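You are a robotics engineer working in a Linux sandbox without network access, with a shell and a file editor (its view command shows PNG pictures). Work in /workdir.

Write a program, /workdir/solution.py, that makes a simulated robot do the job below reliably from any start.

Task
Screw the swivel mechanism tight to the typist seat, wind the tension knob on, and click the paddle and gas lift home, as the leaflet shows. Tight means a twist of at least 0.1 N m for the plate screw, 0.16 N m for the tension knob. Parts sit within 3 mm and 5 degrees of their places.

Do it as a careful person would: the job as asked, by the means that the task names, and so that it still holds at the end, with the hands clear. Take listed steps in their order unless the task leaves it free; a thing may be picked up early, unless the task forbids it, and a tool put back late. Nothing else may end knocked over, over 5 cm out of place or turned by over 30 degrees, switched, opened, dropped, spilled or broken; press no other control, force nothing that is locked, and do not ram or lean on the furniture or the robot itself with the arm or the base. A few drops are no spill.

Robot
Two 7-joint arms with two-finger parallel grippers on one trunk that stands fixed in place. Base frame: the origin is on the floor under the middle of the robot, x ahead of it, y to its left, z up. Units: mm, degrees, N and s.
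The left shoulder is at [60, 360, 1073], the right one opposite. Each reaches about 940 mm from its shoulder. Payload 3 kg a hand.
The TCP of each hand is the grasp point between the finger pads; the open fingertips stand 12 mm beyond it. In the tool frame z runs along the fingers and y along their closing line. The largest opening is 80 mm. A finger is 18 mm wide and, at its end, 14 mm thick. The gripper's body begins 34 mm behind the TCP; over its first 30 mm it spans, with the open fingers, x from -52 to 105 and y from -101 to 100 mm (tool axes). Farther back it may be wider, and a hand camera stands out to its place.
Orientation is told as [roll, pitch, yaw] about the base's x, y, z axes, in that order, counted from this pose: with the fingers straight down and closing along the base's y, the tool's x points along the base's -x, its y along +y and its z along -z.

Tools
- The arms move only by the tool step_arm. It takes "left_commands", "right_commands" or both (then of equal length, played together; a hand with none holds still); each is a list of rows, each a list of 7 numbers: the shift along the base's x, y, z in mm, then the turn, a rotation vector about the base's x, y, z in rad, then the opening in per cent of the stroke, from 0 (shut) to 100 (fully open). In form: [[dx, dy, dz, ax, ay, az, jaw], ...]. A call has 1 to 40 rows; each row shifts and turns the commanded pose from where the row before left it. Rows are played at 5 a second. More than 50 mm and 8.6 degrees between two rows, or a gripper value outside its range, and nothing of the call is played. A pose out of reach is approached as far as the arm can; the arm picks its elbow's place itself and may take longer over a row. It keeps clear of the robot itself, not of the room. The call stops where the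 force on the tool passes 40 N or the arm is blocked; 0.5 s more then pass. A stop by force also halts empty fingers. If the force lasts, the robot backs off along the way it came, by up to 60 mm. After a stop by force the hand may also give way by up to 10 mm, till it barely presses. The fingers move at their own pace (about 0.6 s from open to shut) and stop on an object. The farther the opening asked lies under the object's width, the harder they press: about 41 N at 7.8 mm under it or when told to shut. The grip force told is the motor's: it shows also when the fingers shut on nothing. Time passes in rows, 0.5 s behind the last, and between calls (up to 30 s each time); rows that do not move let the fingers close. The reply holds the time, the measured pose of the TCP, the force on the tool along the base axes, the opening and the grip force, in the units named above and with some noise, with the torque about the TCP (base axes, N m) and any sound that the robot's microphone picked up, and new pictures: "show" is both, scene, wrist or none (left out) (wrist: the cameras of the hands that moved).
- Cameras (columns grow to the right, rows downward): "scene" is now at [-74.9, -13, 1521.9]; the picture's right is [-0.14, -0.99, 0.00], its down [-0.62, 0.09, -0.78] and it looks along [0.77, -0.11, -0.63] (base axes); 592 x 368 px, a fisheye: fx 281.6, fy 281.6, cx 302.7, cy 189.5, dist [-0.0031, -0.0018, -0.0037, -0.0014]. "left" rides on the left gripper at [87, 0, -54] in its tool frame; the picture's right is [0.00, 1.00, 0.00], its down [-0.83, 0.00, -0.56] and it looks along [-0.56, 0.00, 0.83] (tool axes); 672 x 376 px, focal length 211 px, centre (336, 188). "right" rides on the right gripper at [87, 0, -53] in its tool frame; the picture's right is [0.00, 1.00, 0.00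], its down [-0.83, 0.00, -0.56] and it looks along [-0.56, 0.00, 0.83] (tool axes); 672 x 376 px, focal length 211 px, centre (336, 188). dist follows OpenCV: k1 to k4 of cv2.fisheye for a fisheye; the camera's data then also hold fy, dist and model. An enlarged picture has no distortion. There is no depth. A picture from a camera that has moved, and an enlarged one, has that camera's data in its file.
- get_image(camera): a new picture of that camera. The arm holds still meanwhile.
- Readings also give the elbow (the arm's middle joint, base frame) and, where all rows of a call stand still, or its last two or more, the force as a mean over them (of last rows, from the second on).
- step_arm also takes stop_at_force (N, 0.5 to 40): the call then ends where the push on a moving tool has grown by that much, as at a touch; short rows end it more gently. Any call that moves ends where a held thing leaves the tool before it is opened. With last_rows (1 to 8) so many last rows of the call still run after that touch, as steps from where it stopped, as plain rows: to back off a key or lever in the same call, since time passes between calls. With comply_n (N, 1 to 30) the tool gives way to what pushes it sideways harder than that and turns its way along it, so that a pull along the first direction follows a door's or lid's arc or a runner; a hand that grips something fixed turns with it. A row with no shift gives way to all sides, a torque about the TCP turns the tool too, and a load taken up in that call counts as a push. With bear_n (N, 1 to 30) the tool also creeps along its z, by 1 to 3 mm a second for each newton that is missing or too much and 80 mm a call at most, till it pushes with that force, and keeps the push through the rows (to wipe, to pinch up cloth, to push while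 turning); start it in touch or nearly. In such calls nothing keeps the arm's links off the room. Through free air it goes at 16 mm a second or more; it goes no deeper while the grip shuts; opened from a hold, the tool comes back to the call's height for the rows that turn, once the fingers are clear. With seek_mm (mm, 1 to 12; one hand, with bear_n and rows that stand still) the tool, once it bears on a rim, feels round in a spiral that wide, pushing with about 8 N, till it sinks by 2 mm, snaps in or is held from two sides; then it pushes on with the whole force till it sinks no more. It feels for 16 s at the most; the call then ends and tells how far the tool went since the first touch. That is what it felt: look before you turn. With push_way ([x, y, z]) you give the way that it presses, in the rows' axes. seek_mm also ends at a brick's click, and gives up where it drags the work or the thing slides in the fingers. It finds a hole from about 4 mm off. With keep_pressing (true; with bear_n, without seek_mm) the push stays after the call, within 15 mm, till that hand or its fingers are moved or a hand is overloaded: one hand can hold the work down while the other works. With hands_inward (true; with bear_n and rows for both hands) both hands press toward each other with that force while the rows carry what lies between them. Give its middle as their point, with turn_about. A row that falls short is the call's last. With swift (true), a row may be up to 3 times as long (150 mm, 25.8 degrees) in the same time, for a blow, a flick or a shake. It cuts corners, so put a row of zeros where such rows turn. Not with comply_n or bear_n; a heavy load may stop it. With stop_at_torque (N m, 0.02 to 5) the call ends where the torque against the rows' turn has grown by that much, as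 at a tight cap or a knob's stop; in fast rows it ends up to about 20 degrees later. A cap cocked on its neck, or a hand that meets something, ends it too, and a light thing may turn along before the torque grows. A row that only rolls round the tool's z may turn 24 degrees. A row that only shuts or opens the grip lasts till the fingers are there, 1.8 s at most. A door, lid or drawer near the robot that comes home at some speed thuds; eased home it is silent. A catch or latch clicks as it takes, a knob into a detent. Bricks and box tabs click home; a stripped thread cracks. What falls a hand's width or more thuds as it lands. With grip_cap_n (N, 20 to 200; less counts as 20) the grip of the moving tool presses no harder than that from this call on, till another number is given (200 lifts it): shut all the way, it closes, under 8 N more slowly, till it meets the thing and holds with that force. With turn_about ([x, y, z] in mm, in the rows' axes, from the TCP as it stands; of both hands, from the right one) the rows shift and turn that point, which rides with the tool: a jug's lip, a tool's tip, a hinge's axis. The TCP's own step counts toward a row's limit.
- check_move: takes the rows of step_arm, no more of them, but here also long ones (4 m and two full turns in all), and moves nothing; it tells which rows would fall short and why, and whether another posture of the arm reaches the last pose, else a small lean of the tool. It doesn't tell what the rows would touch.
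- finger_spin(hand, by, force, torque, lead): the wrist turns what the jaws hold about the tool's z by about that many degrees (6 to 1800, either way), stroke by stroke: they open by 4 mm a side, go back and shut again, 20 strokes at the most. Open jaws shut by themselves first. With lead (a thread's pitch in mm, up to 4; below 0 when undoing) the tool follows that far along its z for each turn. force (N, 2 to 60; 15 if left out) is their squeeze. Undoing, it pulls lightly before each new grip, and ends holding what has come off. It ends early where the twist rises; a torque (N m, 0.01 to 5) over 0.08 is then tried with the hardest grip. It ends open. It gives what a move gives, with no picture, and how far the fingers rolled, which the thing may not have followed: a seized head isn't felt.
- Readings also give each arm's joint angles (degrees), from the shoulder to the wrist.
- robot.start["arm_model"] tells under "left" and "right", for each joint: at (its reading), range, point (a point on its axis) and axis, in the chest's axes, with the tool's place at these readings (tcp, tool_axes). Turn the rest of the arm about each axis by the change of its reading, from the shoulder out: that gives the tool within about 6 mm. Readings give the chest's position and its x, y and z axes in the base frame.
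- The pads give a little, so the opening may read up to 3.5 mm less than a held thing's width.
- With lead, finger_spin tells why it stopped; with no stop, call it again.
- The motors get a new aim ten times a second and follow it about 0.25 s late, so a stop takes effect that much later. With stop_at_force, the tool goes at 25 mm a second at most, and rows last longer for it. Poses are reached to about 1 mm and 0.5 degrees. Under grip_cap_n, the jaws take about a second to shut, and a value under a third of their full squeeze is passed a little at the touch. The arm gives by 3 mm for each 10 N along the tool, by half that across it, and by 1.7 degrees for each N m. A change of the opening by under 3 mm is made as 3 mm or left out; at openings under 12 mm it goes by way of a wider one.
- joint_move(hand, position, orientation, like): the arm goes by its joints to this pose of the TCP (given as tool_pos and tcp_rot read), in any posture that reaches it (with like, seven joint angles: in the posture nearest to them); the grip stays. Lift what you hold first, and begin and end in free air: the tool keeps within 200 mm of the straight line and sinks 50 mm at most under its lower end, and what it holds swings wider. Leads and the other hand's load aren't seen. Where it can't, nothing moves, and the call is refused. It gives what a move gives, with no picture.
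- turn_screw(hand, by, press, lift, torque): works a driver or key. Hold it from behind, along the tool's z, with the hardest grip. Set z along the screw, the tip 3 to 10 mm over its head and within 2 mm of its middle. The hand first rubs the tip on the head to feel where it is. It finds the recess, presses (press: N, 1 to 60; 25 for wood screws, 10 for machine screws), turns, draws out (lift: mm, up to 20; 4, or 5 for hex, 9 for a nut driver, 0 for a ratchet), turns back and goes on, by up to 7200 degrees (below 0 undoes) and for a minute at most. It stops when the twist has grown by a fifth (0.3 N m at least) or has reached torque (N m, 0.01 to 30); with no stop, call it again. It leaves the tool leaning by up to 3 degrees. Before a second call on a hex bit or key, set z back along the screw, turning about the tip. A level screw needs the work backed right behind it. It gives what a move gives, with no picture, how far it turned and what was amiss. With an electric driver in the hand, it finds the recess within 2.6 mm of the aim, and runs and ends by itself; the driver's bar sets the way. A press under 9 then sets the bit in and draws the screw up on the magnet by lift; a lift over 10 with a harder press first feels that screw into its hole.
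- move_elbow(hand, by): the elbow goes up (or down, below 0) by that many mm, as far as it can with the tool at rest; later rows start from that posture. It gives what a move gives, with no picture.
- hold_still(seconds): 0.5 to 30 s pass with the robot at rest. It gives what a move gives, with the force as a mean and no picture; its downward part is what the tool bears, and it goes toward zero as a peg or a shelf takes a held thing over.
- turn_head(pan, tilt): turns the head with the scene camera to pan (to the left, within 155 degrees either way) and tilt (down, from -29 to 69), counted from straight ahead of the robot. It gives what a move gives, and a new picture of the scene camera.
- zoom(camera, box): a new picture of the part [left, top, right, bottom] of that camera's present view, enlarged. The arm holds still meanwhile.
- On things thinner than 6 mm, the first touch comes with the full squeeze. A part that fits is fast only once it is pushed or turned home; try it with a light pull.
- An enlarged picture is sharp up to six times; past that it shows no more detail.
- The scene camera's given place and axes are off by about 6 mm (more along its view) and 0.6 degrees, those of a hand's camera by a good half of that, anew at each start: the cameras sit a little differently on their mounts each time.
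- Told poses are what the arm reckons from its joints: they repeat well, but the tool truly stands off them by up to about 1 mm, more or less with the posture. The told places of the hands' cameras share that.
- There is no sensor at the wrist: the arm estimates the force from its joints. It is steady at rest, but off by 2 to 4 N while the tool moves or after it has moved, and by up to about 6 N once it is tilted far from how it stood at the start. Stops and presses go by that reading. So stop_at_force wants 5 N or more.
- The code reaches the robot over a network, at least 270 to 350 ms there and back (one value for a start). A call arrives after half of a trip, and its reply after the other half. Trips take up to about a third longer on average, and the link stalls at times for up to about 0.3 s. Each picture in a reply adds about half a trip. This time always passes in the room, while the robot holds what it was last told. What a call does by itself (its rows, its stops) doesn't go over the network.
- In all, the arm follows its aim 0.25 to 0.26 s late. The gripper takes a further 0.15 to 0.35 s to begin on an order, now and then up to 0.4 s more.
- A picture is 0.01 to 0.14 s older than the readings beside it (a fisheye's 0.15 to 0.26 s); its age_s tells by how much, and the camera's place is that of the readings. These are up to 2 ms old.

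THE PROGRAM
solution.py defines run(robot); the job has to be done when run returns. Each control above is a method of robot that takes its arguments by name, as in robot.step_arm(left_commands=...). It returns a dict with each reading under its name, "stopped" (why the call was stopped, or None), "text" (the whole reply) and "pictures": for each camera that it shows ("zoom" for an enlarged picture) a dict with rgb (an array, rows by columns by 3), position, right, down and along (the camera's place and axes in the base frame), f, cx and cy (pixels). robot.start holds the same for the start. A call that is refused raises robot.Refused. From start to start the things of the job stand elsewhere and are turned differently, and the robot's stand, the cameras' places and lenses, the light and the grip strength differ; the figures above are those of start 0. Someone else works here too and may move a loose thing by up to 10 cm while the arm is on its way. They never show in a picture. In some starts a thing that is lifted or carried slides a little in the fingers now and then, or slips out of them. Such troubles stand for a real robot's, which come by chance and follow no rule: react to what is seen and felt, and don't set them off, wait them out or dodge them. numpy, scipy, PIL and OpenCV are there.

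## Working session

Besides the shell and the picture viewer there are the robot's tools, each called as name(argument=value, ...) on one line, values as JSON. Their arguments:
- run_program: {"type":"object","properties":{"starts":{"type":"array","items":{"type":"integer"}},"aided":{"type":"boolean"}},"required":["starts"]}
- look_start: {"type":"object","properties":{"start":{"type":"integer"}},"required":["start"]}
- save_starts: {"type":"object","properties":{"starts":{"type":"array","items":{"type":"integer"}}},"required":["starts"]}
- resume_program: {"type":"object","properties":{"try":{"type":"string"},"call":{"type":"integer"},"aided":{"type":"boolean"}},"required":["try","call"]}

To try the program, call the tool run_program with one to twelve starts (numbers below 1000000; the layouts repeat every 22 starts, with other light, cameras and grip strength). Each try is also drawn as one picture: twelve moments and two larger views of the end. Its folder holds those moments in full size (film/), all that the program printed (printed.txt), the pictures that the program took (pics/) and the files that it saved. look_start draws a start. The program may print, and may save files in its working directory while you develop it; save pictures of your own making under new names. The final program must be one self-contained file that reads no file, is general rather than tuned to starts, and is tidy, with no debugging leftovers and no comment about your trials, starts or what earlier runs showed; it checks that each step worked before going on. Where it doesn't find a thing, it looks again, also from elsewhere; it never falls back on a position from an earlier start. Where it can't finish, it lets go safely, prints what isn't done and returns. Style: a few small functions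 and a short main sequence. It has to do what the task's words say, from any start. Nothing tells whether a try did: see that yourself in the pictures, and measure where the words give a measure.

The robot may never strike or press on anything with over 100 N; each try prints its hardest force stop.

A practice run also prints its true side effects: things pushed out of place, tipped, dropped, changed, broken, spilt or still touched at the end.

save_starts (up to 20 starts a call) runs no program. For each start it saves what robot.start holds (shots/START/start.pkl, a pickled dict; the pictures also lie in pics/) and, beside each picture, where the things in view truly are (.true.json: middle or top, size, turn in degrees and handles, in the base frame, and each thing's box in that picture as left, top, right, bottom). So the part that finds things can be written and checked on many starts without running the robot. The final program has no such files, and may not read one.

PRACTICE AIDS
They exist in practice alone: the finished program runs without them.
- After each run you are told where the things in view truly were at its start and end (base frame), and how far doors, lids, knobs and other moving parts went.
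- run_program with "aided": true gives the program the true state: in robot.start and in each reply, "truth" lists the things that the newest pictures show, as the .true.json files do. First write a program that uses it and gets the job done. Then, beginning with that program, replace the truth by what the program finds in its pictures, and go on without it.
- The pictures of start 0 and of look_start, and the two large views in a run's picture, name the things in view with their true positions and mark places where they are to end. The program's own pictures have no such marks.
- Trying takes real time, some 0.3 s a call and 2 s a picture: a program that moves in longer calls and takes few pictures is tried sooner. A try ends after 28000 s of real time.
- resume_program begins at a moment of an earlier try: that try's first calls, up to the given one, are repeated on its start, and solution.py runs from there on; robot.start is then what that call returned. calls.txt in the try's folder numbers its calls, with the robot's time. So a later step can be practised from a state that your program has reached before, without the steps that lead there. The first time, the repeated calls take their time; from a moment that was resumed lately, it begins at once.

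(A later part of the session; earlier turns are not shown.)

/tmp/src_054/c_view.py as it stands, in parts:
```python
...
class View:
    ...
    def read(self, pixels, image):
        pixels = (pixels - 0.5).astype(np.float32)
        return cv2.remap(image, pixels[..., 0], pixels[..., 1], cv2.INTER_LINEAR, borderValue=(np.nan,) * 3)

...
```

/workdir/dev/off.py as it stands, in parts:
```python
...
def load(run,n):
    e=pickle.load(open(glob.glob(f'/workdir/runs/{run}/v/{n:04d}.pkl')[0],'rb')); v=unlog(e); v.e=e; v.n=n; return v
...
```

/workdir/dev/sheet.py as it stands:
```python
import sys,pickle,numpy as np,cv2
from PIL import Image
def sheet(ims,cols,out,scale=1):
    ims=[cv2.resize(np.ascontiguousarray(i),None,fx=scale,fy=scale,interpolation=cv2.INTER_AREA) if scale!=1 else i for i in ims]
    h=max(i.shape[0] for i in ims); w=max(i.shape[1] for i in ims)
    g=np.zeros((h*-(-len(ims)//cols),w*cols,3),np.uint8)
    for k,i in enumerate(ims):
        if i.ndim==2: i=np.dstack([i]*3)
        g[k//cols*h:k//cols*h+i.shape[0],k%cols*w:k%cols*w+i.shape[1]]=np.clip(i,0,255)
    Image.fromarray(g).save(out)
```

```bash
cd /workdir; for s in 34 39 41 43 44 36 37 38 42 51; do echo == $s; awk '/CHECKPOINT lay_screws/{f=1} f' runs/054_start$s/printed.txt | grep -v "^  File\|^    [a-z~^]\|RECOVERED\|^TROUBLE\|^bring_seat" | head -7 | cut -c1-210; done; cat dev/e24.py 2>/dev/null | head -40
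```

```text
== 34
CHECKPOINT lay_screws call 205 clock 504.0
seat right [759.2  -6.9 794.5] y-95.1 []
   #208 step_arm > left hand out of reach, approached as far as the arm can: row 27 (row 27: the arm would meet the other arm; short by 31.0 mm and 0.0 degrees) | the left forearm leant on something, up to 18 N
seat right [759.2  -7.2 794.5] y-95.1 []
seat right [759.5  -6.9 794.5] y-95.1 []
   #229 step_arm > left hand out of reach, approached as far as the arm can: row 27 (row 27: the arm would meet the other arm; short by 34.0 mm and 0.0 degrees) | the left forearm leant on something, up to 42 N
   #231 step_arm > hardest press of base, trunk or arm so far: 36 N | stopped in row 3 (left hand): the arm was blocked (arm near the other arm); the commanded pose is now the measured one
== 39
CHECKPOINT lay_screws call 162 clock 388.5
seat right [759.7 -38.2 795.1] y-85.9 []
   #168 step_arm > stopped in row 3 (right hand): the force on the tool passed its limit at 40 N (the readings are from after the stop); the commanded pose is now the measured one
  both stopped in row 3 (right hand): the force on the tool passed its limit at 40 N (the readings are from after the stop); the commanded pose is now the measured one [700.7  82.6 807.5] [-2.3 -0.3  0.3] [ 718
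seat right [682.5 -33.2 795.1] y-82.8 []
Traceback (most recent call last):
== 41
CHECKPOINT lay_screws call 187 clock 444.9
seat right [759.1 -37.4 795. ] y-88.7 []
seat right [670.9 -36.7 795. ] y-88.5 []
Traceback (most recent call last):
== 43
CHECKPOINT lay_screws call 184 clock 424.3
seat right [774.5 -25.3 794.4] y-88.1 []
seat right [774.3 -25.  794.4] y-88.1 []
   #202 step_arm > left hand out of reach, approached as far as the arm can: row 27 (row 27: the arm would meet the other arm; short by 8.0 mm and 0.0 degrees) | stopped in row 27 (right hand): the force on the
seat right [774.6 -24.9 794.4] y-88.1 []
   #210 step_arm > left hand out of reach, approached as far as the arm can: row 27 (row 27: the arm would meet the other arm; short by 9.0 mm and 0.0 degrees) | stopped in row 27 (left hand): the force on the 
seat right [774.3 -25.2 794.4] y-88.1 []
== 44
CHECKPOINT lay_screws call 168 clock 395.7
seat right [782.2 -91.3 795.2] y-90.2 []
   #178 step_arm > stopped in row 2 (right hand): the force on the tool passed its limit at 40 N (the readings are from after the stop); the commanded pose is now the measured one
  both stopped in row 2 (right hand): the force on the tool passed its limit at 40 N (the readings are from after the stop); the commanded pose is now the measured one [732.8  33.9 807.2] [0.8 0.4 0.5] [ 731.  
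   #183 joint_move > 
seat right [699.2 -89.2 795.2] y-89.0 []
Traceback (most recent call last):
== 36
CHECKPOINT lay_screws call 196 clock 454.5
seat left [771.3  41.9 793.9] y-84.5 []
   #205 step_arm > stopped in row 3 (right hand): the force on the tool passed its limit at 40 N (the readings are from after the stop); the commanded pose is now the measured one
  both stopped in row 3 (right hand): the force on the tool passed its limit at 40 N (the readings are from after the stop); the commanded pose is now the measured one [709.5 160.6 806.6] [1.  0.4 0.8] [732.8 -
seat left [682.2  47.  793.9] y-81.6 []
seat left [659.3  47.8 793.9] y-81.1 []
CHECKPOINT bring_seat_near call 223 clock 553.6
== 37
CHECKPOINT lay_screws call 191 clock 452.9
   #193 joint_move > 
seat left [717.5  43.  794.7] y-83.5 []
seat left [656.7  43.  794.7] y-83.5 []
CHECKPOINT bring_seat_near call 205 clock 509.4
 inspect 207 mechanism True [620.3 356.7 739.7] y-8.6 []
seat left [656.9  42.9 794.7] y-83.6 []
== 38
CHECKPOINT lay_screws call 149 clock 359.8
seat left [760.4 105.1 794.5] y-98.7 []
seat left [667.9 101.7 794.5] y-100.4 []
seat left [668.9  76.6 794.5] y-99.6 []
seat left [654.9  75.9 794.5] y-99.7 []
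CHECKPOINT bring_seat_near call 182 clock 483.4
 inspect 184 mechanism True [666.5 471.5 739.5] y-121.0 []
== 42
CHECKPOINT lay_screws call 256 clock 685.9
seat left [733.6 149.9 795.1] y-90.4 []
   #263 step_arm > stopped in row 2 (right hand): the force on the tool passed its limit at 40 N (the readings are from after the stop); the commanded pose is now the measured one
  both stopped in row 2 (right hand): the force on the tool passed its limit at 40 N (the readings are from after the stop); the commanded pose is now the measured one [684.7 274.5 807.7] [-0.9  0.3  2.4] [681.
seat left [657.3 150.3 795.1] y-89.8 []
 inspect 272 gas lift True [792.6 -70.4 855.3] y-119.7 []
 take right gas lift [793.  -70.  855.3] y-119.7 lean [-0.  0.] cost 0.0 w 46.4 # 280
== 51
CHECKPOINT lay_screws call 285 clock 683.0
seat right [ 738.8 -136.8  794.8] y-91.9 []
seat right [ 658.4 -136.1  794.8] y-91.0 []
CHECKPOINT bring_seat_near call 297 clock 726.6
 inspect 300 mechanism True [620.4 250.1 740.3] y84.4 []
seat left [ 657.7 -134.9  795.3] y-90.6 []
 take left mechanism [620.6 250.7 740.3] y84.3 lean [-0.  0.] cost -15.0 w 38.0 # 309
def two(scene,pull,force,slow,fast):
    pull=np.array(pull,float); seat,half=scene.squared_seat()
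    for arm in scene.arms: park(scene,arm)
    for arm in scene.arms:
        arm.opening=0
        hand=seat@hand_at((-40,arm.sign*125,0),180,0)@shift(z=-FINGERTIP)
        hand=seat@hand_at((-40,arm.sign*125,0),90*arm.sign,10)@shift(z=-FINGERTIP)
        if not free(scene.solids('seat'),arm,hand): say('not free',arm.side); hand=seat@hand_at((-60,arm.sign*125,0),180,0)@shift(z=-FINGERTIP)
        cross(scene,arm,shift(z=9)@hand); arm.feel(shift(z=-6)@hand)
    was=true(scene,'seat',cam='right'); press=dict(bear_n=force,push_way=[0,0,-1]); way=pull/length(pull)
    F=lambda:np.r_[scene.left.force,scene.right.force].round().tolist()
    move_both(scene,np.zeros((2,3)),5,**press); f0=F()
    steps=np.r_[np.full(int(14/slow),slow),np.full(int(length(pull)/fast),fast)][:40]
    commands={}
    for arm in scene.arms: commands.update(arm.commands(shift(*way*s)@arm.aim for s in np.cumsum(steps)))
    st=scene.left.call('step_arm',**commands,**press)['stopped']; f1=F()
    for arm in scene.arms: arm.aim=arm.pose
    move_both(scene,[np.array([0,0,3.])]*2,8); move_both(scene,[np.array([0,0,15.])]*2,4)
    now=true(scene,'seat',cam='right')
    say(' TWO',force,slow,fast,way*steps.sum(),st and st[:30],f0,f1,'moved',np.subtract(now[0][0],was[0][0])[:2],now[0][1]-was[0][1])
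    scene.seat=level(*now[0][0][:2],scene.seat[2,3],now[0][1])
def main(robot):
    scene,arm=lite(robot,'left'); scene.right.bench=arm.bench
    for a in (((-90,0,0),14,1,4),((40,0,0),14,1,2),((0,40,0),14,1,2),((0,-40,0),14,1,3),((30,30,0),12,1,2),((-40,-30,0),12,2,4),((30,0,0),17,.7,2),((0,30,0),17,.7,3)):
        safely(scene,two,scene,*a)
def run(robot):
    try: main(Proxy(robot))
    except Enough: say('limit')
```

```bash
cd /workdir; ls runs/054_start40; sed -n '/^ *27[0-9]\|^ *26[6-9]/p' runs/054_start40/calls.txt | cut -c1-220 | head -16; grep -n "TROUBLE" runs/054_start40/printed.txt | head -5; awk '/CHECKPOINT place_mech/{f=1} f' runs/054_start40/printed.txt | grep -v "^  File\|^    [a-z~^]" | head -16 | cut -c1-250
```

```text
calls.txt
ck_bring_seat_near.pkl
ck_lay_screws.pkl
ck_place_mechanism.pkl
ck_survey.pkl
film
film.png
pics
printed.txt
solution.py
v
266 708.5 s step_arm
267 718.3 s step_arm
268 719.5 s step_arm
269 723.0 s step_arm
270 725.9 s step_arm
271 727.4 s step_arm
272 728.5 s step_arm
273 730.6 s step_arm
274 732.0 s step_arm
275 734.1 s step_arm
276 736.7 s step_arm
277 738.1 s step_arm
278 740.3 s step_arm
279 742.2 s step_arm
72:TROUBLE # 258 _answer < call < call < play < follow < cross < park < get_ready < travel < sight < insert_screw < set_screw < set_screws
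120:TROUBLE # 282 _answer < call < call < play < follow < cross < park < get_ready < travel < look < glances < inspect < find < find_seat < set_screw < set_screws
179:TROUBLE # 286 _answer < call < call < play < follow < cross < park < get_ready < travel < look < glances < inspect < find < find_seat < set_screw < set_screws
238:TROUBLE # 292 _answer < call < call < play < follow < cross < park < get_ready < travel < look < glances < inspect < find < find_seat < set_screw < set_screws
297:TROUBLE # 298 _answer < call < call < play < follow < cross < park < get_ready < travel < look < glances < inspect < find < find_seat < set_screw < set_screws
CHECKPOINT place_mechanism call 240 clock 614.4
 inspect 243 mechanism True [661.4 -35.9 794.5] y-89.2 []
seat right [661.9 -35.4 794.5] y-89.5 []
  peer 2 right # 245 False [0.2 0.2] [-0.1  0. ]
 inspect 247 screw True [531.  -78.9 799.7] y-177.9 []
 take right screw [532.  -79.4 799.7] y-176.4 lean [  4. -72.] cost -72.0 w 9.3 # 256
TROUBLE # 258 _answer < call < call < play < follow < cross < park < get_ready < travel < sight < insert_screw < set_screw < set_screws
Traceback (most recent call last):
Refused: row 1 steps farther than a row can; nothing moved
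set_screws: row 1 steps farther than a row can; nothing moved
set_screws: row 1 steps farther than a row can; nothing moved
```

```bash
cd /workdir; cat > /tmp/q.py <<'E'
exec(open('/workdir/dev/off.py').read())
import json
for r,ns in (('054_start40',(243,245,247,250,251,252)),):
    S=pickle.load(open(f'/workdir/runs/{r}/ck_place_mechanism.pkl','rb')); R=S['readings']; print({k:R[k] for k in R if 'joint' in k or 'tool_pos' in k})
E
python3 /tmp/q.py; ls runs/054_start40/film runs/054_start40/pics | head -40 | tr '\n' ' '; sed -n '250,260p' runs/054_start40/calls.txt
```

```text
{'left_tool_pos': [663.3, 68.0, 871.2], 'left_joint angles': [15.5, 31.2, 10.1, 111.6, -9.2, 22.8, -178.5], 'right_tool_pos': [350.1, -449.1, 1149.9], 'right_joint angles': [24.7, -56.3, -29.6, 146.8, -24.2, 86.0, 8.9], "left joints allow a turn about the tool's z of": [60.0, -340.0], "right joints allow a turn about the tool's z of": [200.0, -250.0]}
runs/054_start40/film: 00_0s.png 01_21s.png 02_69s.png 03_95s.png 04_131s.png 05_196s.png 06_248s.png 07_347s.png 08_431s.png 09_539s.png 10_762s.png 11_802s.png  runs/054_start40/pics: 000_left.json 000_left.png 000_right.json 000_right.png 000_scene.json 000_scene.png 004_scene.json 004_scene.png 005_zoom.json 005_zoom.png 008_zoom.json 008_zoom.png 011_zoom.json 011_zoom.png 014_zoom.json 014_zoom.png 016_zoom.json 016_zoom.png 019_zoom.json 019_zoom.png 022_zoom.json 022_zoom.png 029_zoom.json 029_zoom.png 031_zoom.json 250 649.0 s step_arm
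251 649.5 s zoom
252 653.8 s step_arm
253 656.0 s step_arm
254 658.1 s step_arm
255 659.2 s step_arm
256 662.1 s step_arm
257 663.4 s step_arm
258 665.7 s step_arm
259 667.9 s step_arm
260 671.2 s step_arm
```

View /workdir/runs/054_start40/film.png

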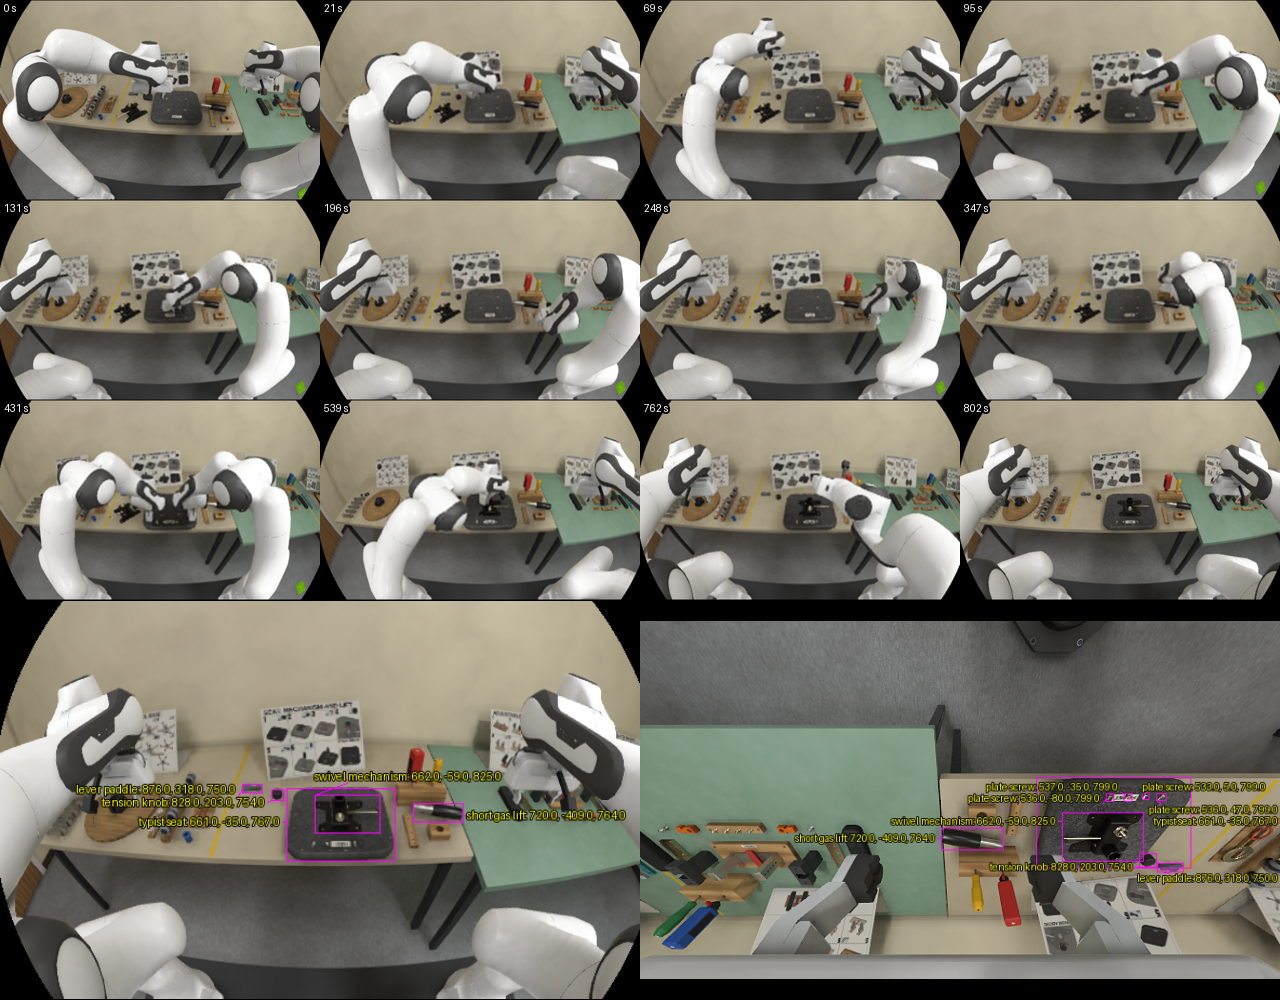

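```bash
cd /workdir && wc -l src/*.py && cat src/a_head.py src/b_parts.py src/d_arm.py
```

```text
  106 src/a_head.py
   51 src/b_parts.py
  221 src/c_view.py
  174 src/d_arm.py
  184 src/e_scene.py
  279 src/f_find.py
  340 src/g_handle.py
  161 src/h_steps.py
  230 src/i_assemble.py
   95 src/j_finish.py
   59 src/k_main.py
 1900 total
"""Assemble the typist seat as the leaflet shows: mechanism, four screws, knob, paddle, gas lift.

Lengths are in mm, angles in degrees and forces in N. A pose is a 4 x 4 matrix in the base frame.
"""
from collections import namedtuple
from contextlib import suppress
from itertools import chain, islice, product

import cv2
import numpy as np
from scipy.optimize import least_squares
from scipy.spatial.transform import Rotation


class Trouble(Exception):
    """A step did not come out as it should."""


# ---------------------------------------------------------------- geometry

UP = np.array([0, 0, 1.0])


def shift(x=0.0, y=0.0, z=0.0):
    pose = np.eye(4)
    pose[:3, 3] = x, y, z
    return pose


def turn(axes, *angles):
    pose = np.eye(4)
    pose[:3, :3] = Rotation.from_euler(axes, angles if len(angles) > 1 else angles[0], degrees=True).as_matrix()
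    return pose


def level(x, y, z, yaw=0.0):
    return shift(x, y, z) @ turn('z', yaw)


def nudge(x):
    """The pose of a shift x[:3] and a rotation vector x[3:]."""
    pose = shift(*x[:3])
    pose[:3, :3] = Rotation.from_rotvec(x[3:], degrees=True).as_matrix()
    return pose


def apply(pose, points):
    return np.asarray(points, float) @ pose[:3, :3].T + pose[:3, 3]


def at(pose):
    return pose[:3, 3].copy()


def inverse(pose):
    return np.linalg.inv(pose)


def length(vector):
    return np.linalg.norm(vector, axis=-1)


def apart(first, second, points):
    """How far the points move at the most from one pose to the other."""
    return length(apply(first, points) - apply(second, points)).max()


def bearing(vector):
    return np.degrees(np.arctan2(vector[1], vector[0]))


def yaw_of(pose):
    return bearing(pose[:3, 0])


def wrap(angle):
    return (angle + 180) % 360 - 180


def spun(pose, yaw):
    """The pose, turned about the upright through its origin."""
    return level(*at(pose), yaw) @ shift(*-at(pose)) @ pose


def hand_at(point, yaw, lean=0.0, roll=0.0):
    """The tool over a point, its camera toward yaw; it leans to the camera's side and rolls to a finger's."""
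    return level(*point, yaw) @ turn('YX', lean, roll + 180)


def ring(radius, z, x=0.0, y=0.0, count=32):
    angle = np.linspace(0, 2 * np.pi, count, endpoint=False)
    return np.c_[x + radius * np.cos(angle), y + radius * np.sin(angle), np.full(count, z)]


def lathe(*profile, x=0.0, y=0.0):
    return np.vstack([ring(radius, z, x, y) for radius, z in profile])


def prism(half_outline, bottom, top):
    """A convex piece whose outline is mirrored about the y axis."""
    return np.array([(side * x, y, z) for x, y in half_outline for side in (1, -1) for z in (bottom, top)], float)


def box(xs, ys, zs):
    return np.array([(x, y, z) for x in xs for y in ys for z in zs], float)



# ---------------------------------------------------------------- the parts, each in its own frame

# pieces: convex point sets that make up its outline; rests: the ways it lies on a level;
# grain: its finest detail; sure: the share of its outline that a picture has to show;
# faint: the share that is worth a second look, on the bench and on the dark seat
Part = namedtuple('Part', 'name pieces rests grain sure faint', defaults=[None])

# The hands keep MARGIN from all things; the tops of the bench and the seat are drawn that much too low.
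BENCH_HEIGHT, SEAT_HEIGHT, PLATE, MARGIN = 740.0, 55.0, 3.0, 2.0
SEAT = box((-175, 175), (-162, 162), (-SEAT_HEIGHT, -MARGIN))
HOLES = np.array([[-56, -58, 0], [56, -58, 0], [70, 58, 0], [-70, 58, 0]], float)
STUD, SOCKET, TAB = np.array([0, -42, 59.0]), np.array([0, 27, 60.0]), np.array([124.8, -1.9, 43.0])
SCREW_TIP, DRIVER_TIP, LIFT_TIP = np.array([0, 0, -14.7]), np.array([0, 0, -220.0]), np.array([0, 0, -116.0])

MECHANISM = Part('mechanism', [prism([(84, 74), (84, 44), (46, 26)], 0, PLATE), prism([(46, 26), (46, -29)], 0, PLATE),
                               prism([(46, -29), (70, -45), (70, -74)], 0, PLATE), prism([(24, 58), (24, -62)], 3, 28),
                               lathe((18.5, 28), (18.5, 60), y=27), box((25, 130), (-5.5, 1.5), (16, 18))],
                 [shift()], 2.0, 0.5, (0.46, 0.3))
SCREW = Part('screw', [lathe((5.25, -2), (5.25, 2), (3.9, 3.1)), lathe((2.1, -14.7), (2.9, -13.7), (2.9, -2))],
             [shift(z=5.2) @ turn('y', 78), shift(z=3.1) @ turn('y', 180)], 0.4, 0.62, (0.56, 0.56))
KNOB = Part('knob', [lathe((19.7, 0), (20.7, 3), (20.7, 23), (19, 27))],
            [shift(), shift(z=20.7) @ turn('x', 90) @ shift(z=-13.5)], 0.6, 0.72, (0.6, 0.36))
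PADDLE = Part('paddle', [prism([(8.7, -10), (8.7, 10)], 0, 20), prism([(8.1, 10), (10.9, 28)], 0, 9),
                         prism([(10.9, 28), (18.7, 44), (21.1, 56), (18.3, 67), (8, 72)], 0, 9)],
              [shift()], 1.2, 0.78, (0.62, 0.5))
LIFT = Part('gas lift', [lathe((12, -116), (13.3, -113), (14, -85), (14, -40)), lathe((24.3, -40), (24.3, 45), (23, 73))],
            [shift(z=25) @ turn('y', 90), shift(z=116), shift(z=79) @ turn('y', 180)], 2.0, 0.5, (0.46, 0.3))
LIFT_SKIN = lathe(*((25 if z > -45 else 14, z) for z in range(-116, 74, 9)))
DRIVER = Part('driver', [box((-21, 21), (-21, 21), (-134, 0)), box((-38, 28), (-6, 6), (-126, -110)),
                         lathe((0.7, -220), (3, -215), (3, -134))], [shift(z=226)], 1.2, 0.5)
BIT = Part('bit', [lathe((0.7, 0), (3, 5), (3, 16))], [], 0.2, 0.42)
KNOB_TRAVEL = 11.5

# How a knob and a paddle may lie after a fall, and how a paddle is set down so that it tips onto its underside.
KNOB_UPSIDE_DOWN, KNOB_ON_SIDE = shift(z=27) @ turn('x', 180), KNOB.rests[1]
PADDLE_UPSIDE_DOWN = shift(y=10) @ turn('x', -10) @ shift(0, -10, 20) @ turn('y', 180)
PADDLE_ON_TIP = turn('x', -70) @ shift(y=-72)
TAB_END = Part('tab', [box((-3.9, 3.9), (-1, 1), (0,))], [], 0.12, 0.5)
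HEAD_TOP, HEAD_RING, RECESS, HEAD_OVER_PLATE, HEAD_SEATED = np.array([0, 0, 3.1]), 4.4, 2.9, 6.0, 1.2

# What is fixed to the bench, counted from the point of the bench under the electric driver.
BENCH = box((-289, 235), (-194, 790), (-40, 0))
FIXTURES = {'bench': box((-289, 600), (-600, 1200), (-40, -MARGIN - 1)), 'rack': box((-34, 34), (-138, 52), (0, 72)),
            'hand driver': box((-18, 18), (-103, -67), (72, 196)),
            'strip': box((-244, -94), (13, 43), (0, 16)), 'block': box((-216, -162), (-109, -35), (0, 34)),
            'leaflet': box((235, 400), (-100, 700), (0, 290)), 'other work': box((-289, 400), (790, 1200), (0, 80))}
SAFE_ON_BENCH = 85.0
LIFT_STAND, RACK_HOLE = np.array([-189, -72, 34.0]), np.array([0, 0, 72.0])
UPRIGHTS = [lathe((12, 28), (12, 58), y=STUD[1]), box((120, 130), (-4, 0), (16, 43))]


# ---------------------------------------------------------------- the arms

CAMERA = np.array([[0, -0.829, -0.559, 87], [1, 0, 0, 0], [0, -0.559, 0.829, -54], [0, 0, 0, 1]])
STROKE, FINGERTIP, WRIST_ASIDE, LONGEST_STRETCH = 80.0, 12.5, 88.0, 714.0
PLAIN_POSTURE = [0, -20, 0, 140, 0, 60, 0]
HAND = np.vstack([box((-18, 0, 18), np.linspace(-94, 94, 15), (-34,)), box((-20, 20), (-102, 102), (-45, -75, -105)),
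                  box((-20, 20), (-60, -30, 30, 60), (-65, -100)), box((-52, -36), (-17, 0, 17), (-45, -63, -82)),
                  [(x, y, z) for x, z in ((95, -48), (73, -61), (107, -68), (84, -81), (55, -80)) for y in (-13, 0, 13)],
                  box((35, 62), (-80,), (-106, -145)), box((80,), (-50,), (-106, -145)),
                  *(ring(radius, z, count=12) for radius, z in ((45, -112), (46, -140), (55, -170), (62, -210), (62, -260)))])


def fingers(opening):
    inner = opening / 2
    return np.vstack([box((-9, 0, 9), (-inner - thickness, -inner, inner, inner + thickness), (z,))
                      for z, thickness in ((FINGERTIP, 14), (3, 14), (-6, 16), (-20, 26))])


class Arm:
    """One arm with its gripper and its camera."""

    def __init__(self, robot, side, readings, sounds):
        self.robot, self.side, self.readings, self.sounds = robot, side, readings, sounds
        self.sign = 1 if side == 'left' else -1
        self.shoulder = np.add(readings['chest position'], readings['arm_model'][side]['point'][0])
        self.mount, self.bench = np.eye(4), BENCH_HEIGHT
        self.opening, self.aim = min(self.width, STROKE), self.pose
        self.home, self.load, self.held = hand_at((350, 450 * self.sign, 1150), 180), None, None

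    @property
    def pose(self):
        return shift(*self.readings[self.side + '_tool_pos']) @ turn('xyz', *self.readings[self.side + '_tcp_rot']) \
            @ turn('y', 180)

    @property
    def width(self):
        return self.readings[self.side + '_gripper_width']

    @property
    def force(self):
        return np.array(self.readings[self.side + '_contact_force'])

    @property
    def winding(self):
        return abs(self.readings[self.side + '_joint angles'][0])

    def call(self, control, **arguments):
        reply = getattr(self.robot, control)(**arguments)
        self.readings.update(reply)
        self.sounds += [line for line in reply['text'].splitlines() if line.startswith('heard')]
        return reply

    def use(self, control, **arguments):
        """A control that moves this hand by itself."""
        reply = self.call(control, hand=self.side, **arguments)
        self.aim = self.pose
        return reply

    def outward(self, point):
        return bearing(point - self.shoulder)

    def wrist(self, pose):
        """Where the wrist lies when it is turned toward the shoulder."""
        flange = apply(pose, [0, 0, -207])
        aside = np.cross(pose[:3, 2], np.cross(self.shoulder - flange, pose[:3, 2]))
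        return flange + WRIST_ASIDE * aside / length(aside)

    def overreach(self, pose):
        return length(self.wrist(pose) - self.shoulder) - LONGEST_STRETCH

    def split(self, pose):
        """The tool's lean as a rotation vector, and its yaw from the middle of the last joint's range."""
        axis = np.cross([0, 0, -1], pose[:3, 2])
        lean = axis / max(length(axis), 1e-9) * np.degrees(np.arctan2(length(axis), -pose[2, 2]))
        return lean, wrap(yaw_of(nudge(np.r_[0, 0, 0, -lean]) @ pose) - self.outward(at(pose)) - 135 * self.sign)

    def reaches(self, pose):
        """A hand that is nearly level has to point away from the shoulder, or the forearm would lie low."""
        level_inward = pose[2, 2] > -0.6 and abs(wrap(bearing(pose[:3, 2]) - self.outward(at(pose)))) > 70
        return self.overreach(pose) <= 0 and abs(self.split(pose)[1]) <= 150 and not level_inward

    def path(self, start, end, step=40.0, rows=1):
        """Poses along a straight move, one for each row; the hand turns the way that its last joint allows."""
        (lean0, yaw0), (lean1, yaw1) = self.split(start), self.split(end)
        yaw0, yaw1 = (yaw + self.outward(at(pose)) + 135 * self.sign for yaw, pose in ((yaw0, start), (yaw1, end)))
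        if abs(wrap(yaw1 - yaw0)) < 15:
            yaw1 = yaw0 + wrap(yaw1 - yaw0)
        angle = abs(yaw1 - yaw0) + length(lean1 - lean0)
        count = int(np.ceil(max(length(at(end) - at(start)) / step, angle / min(8, step), rows)))
        return [nudge(np.r_[at(start) + s * (at(end) - at(start)), lean0 + s * (lean1 - lean0)])
                @ hand_at((0, 0, 0), yaw0 + s * (yaw1 - yaw0)) for s in np.arange(1, count + 1) / count]

    def drawn_in(self, pose):
        """The pose, moved toward the shoulder as far as the arm's length demands."""
        inward = (self.shoulder - self.wrist(pose)) * [1, 1, 0]
        return shift(*inward / length(inward) * 1.1 * max(self.overreach(pose), 0)) @ pose

    def commands(self, poses):
        poses = [self.aim] + list(poses)
        return {self.side + '_commands': [
            [*map(float, at(b) - at(a)), *map(float, Rotation.from_matrix(b[:3, :3] @ a[:3, :3].T).as_rotvec()),
             float(self.opening / STROKE * 100)] for a, b in zip(poses, poses[1:])]}

    def can_follow(self, poses):
        """Whether the joints allow all of these poses, one after the other."""
        some = poses[::-1][::len(poses) // 40 + 1][::-1]
        return 'every row is in reach' in self.robot.check_move(**self.commands(some))['text']

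    def arrived(self, goal, reply):
        """Keep track of the commanded pose; after a stop or a push it is the measured one."""
        near = not reply['stopped'] and length(at(self.pose) - at(goal)) < 1.2
        self.aim = shift(*0.25 * (at(self.pose) - at(goal))) @ goal if near else self.pose

    def play(self, poses, **options):
        for first in range(0, len(poses), 40):
            part = poses[first:first + 40]
            reply = self.call('step_arm', **self.commands(part), **options)
            self.arrived(part[-1], reply)
            if reply['stopped']:
                break
        return reply

    def follow(self, poses):
        stopped = self.play(poses)['stopped']
        if not stopped and length(at(self.pose) - at(poses[-1])) > 3:
            stopped = self.play(self.path(self.aim, poses[-1], 8))['stopped']
        if stopped or length(at(self.pose) - at(poses[-1])) > 8:
            raise Trouble(f'the {self.side} hand did not get where it should: {stopped or "out of reach"}')

    def move(self, *goals, step=40.0):
        self.follow([pose for a, b in zip((self.aim,) + goals, goals) for pose in self.path(a, b, step)])

    def settle(self, goal, tip=(0, 0, 0)):
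        """Come down on a pose until the readings show that a point in the tool's frame is over its place."""
        for _ in range(8):
            aim = shift(*(goal - self.pose)[:3, :3] @ tip) @ goal
            self.move(shift(z=2) @ aim, aim, step=3)
            if length((apply(self.pose, tip) - apply(goal, tip))[:2]) <= 0.35:
                break

    def feel(self, goal, force=6, step=1.0):
        """Move slowly; tells whether something was touched on the way."""
        stopped = self.play(self.path(self.aim, goal, step), stop_at_force=force)['stopped']
        if stopped and 'force' not in stopped:
            raise Trouble(f'the {self.side} hand was stopped: {stopped}')
        return bool(stopped)

    def press(self, force, poses, **options):
        """Push straight down with a force while going through some poses."""
        self.play(poses, bear_n=force, push_way=[0, 0, -1], **options)
        self.aim = self.pose

    def bear(self, force, rows=8, **options):
        self.press(force, [self.aim] * rows, **options)

    def ease(self):
        """Take a push off again."""
        self.bear(2)

    def grip(self, opening):
        self.opening = opening
        self.play([self.aim] * 4)
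        return self.width

    def shoot(self, point, half):
        """An enlarged picture that shows so many mm to each side of a point."""
        seen = apply(inverse(self.pose @ CAMERA @ self.mount), point)
        size = np.array([336.0, 188.0])
        reach = size * np.clip(211 * half / max(seen[2], 1) / size[1], 1 / 6, 1)
        middle = np.clip(size + 211 * seen[:2] / max(seen[2], 1), reach, 2 * size - reach)
        reply = self.robot.zoom(camera=self.side, box=[*map(float, middle - reach), *map(float, middle + reach)])
        return View(reply['pictures']['zoom'], self.mount)
```

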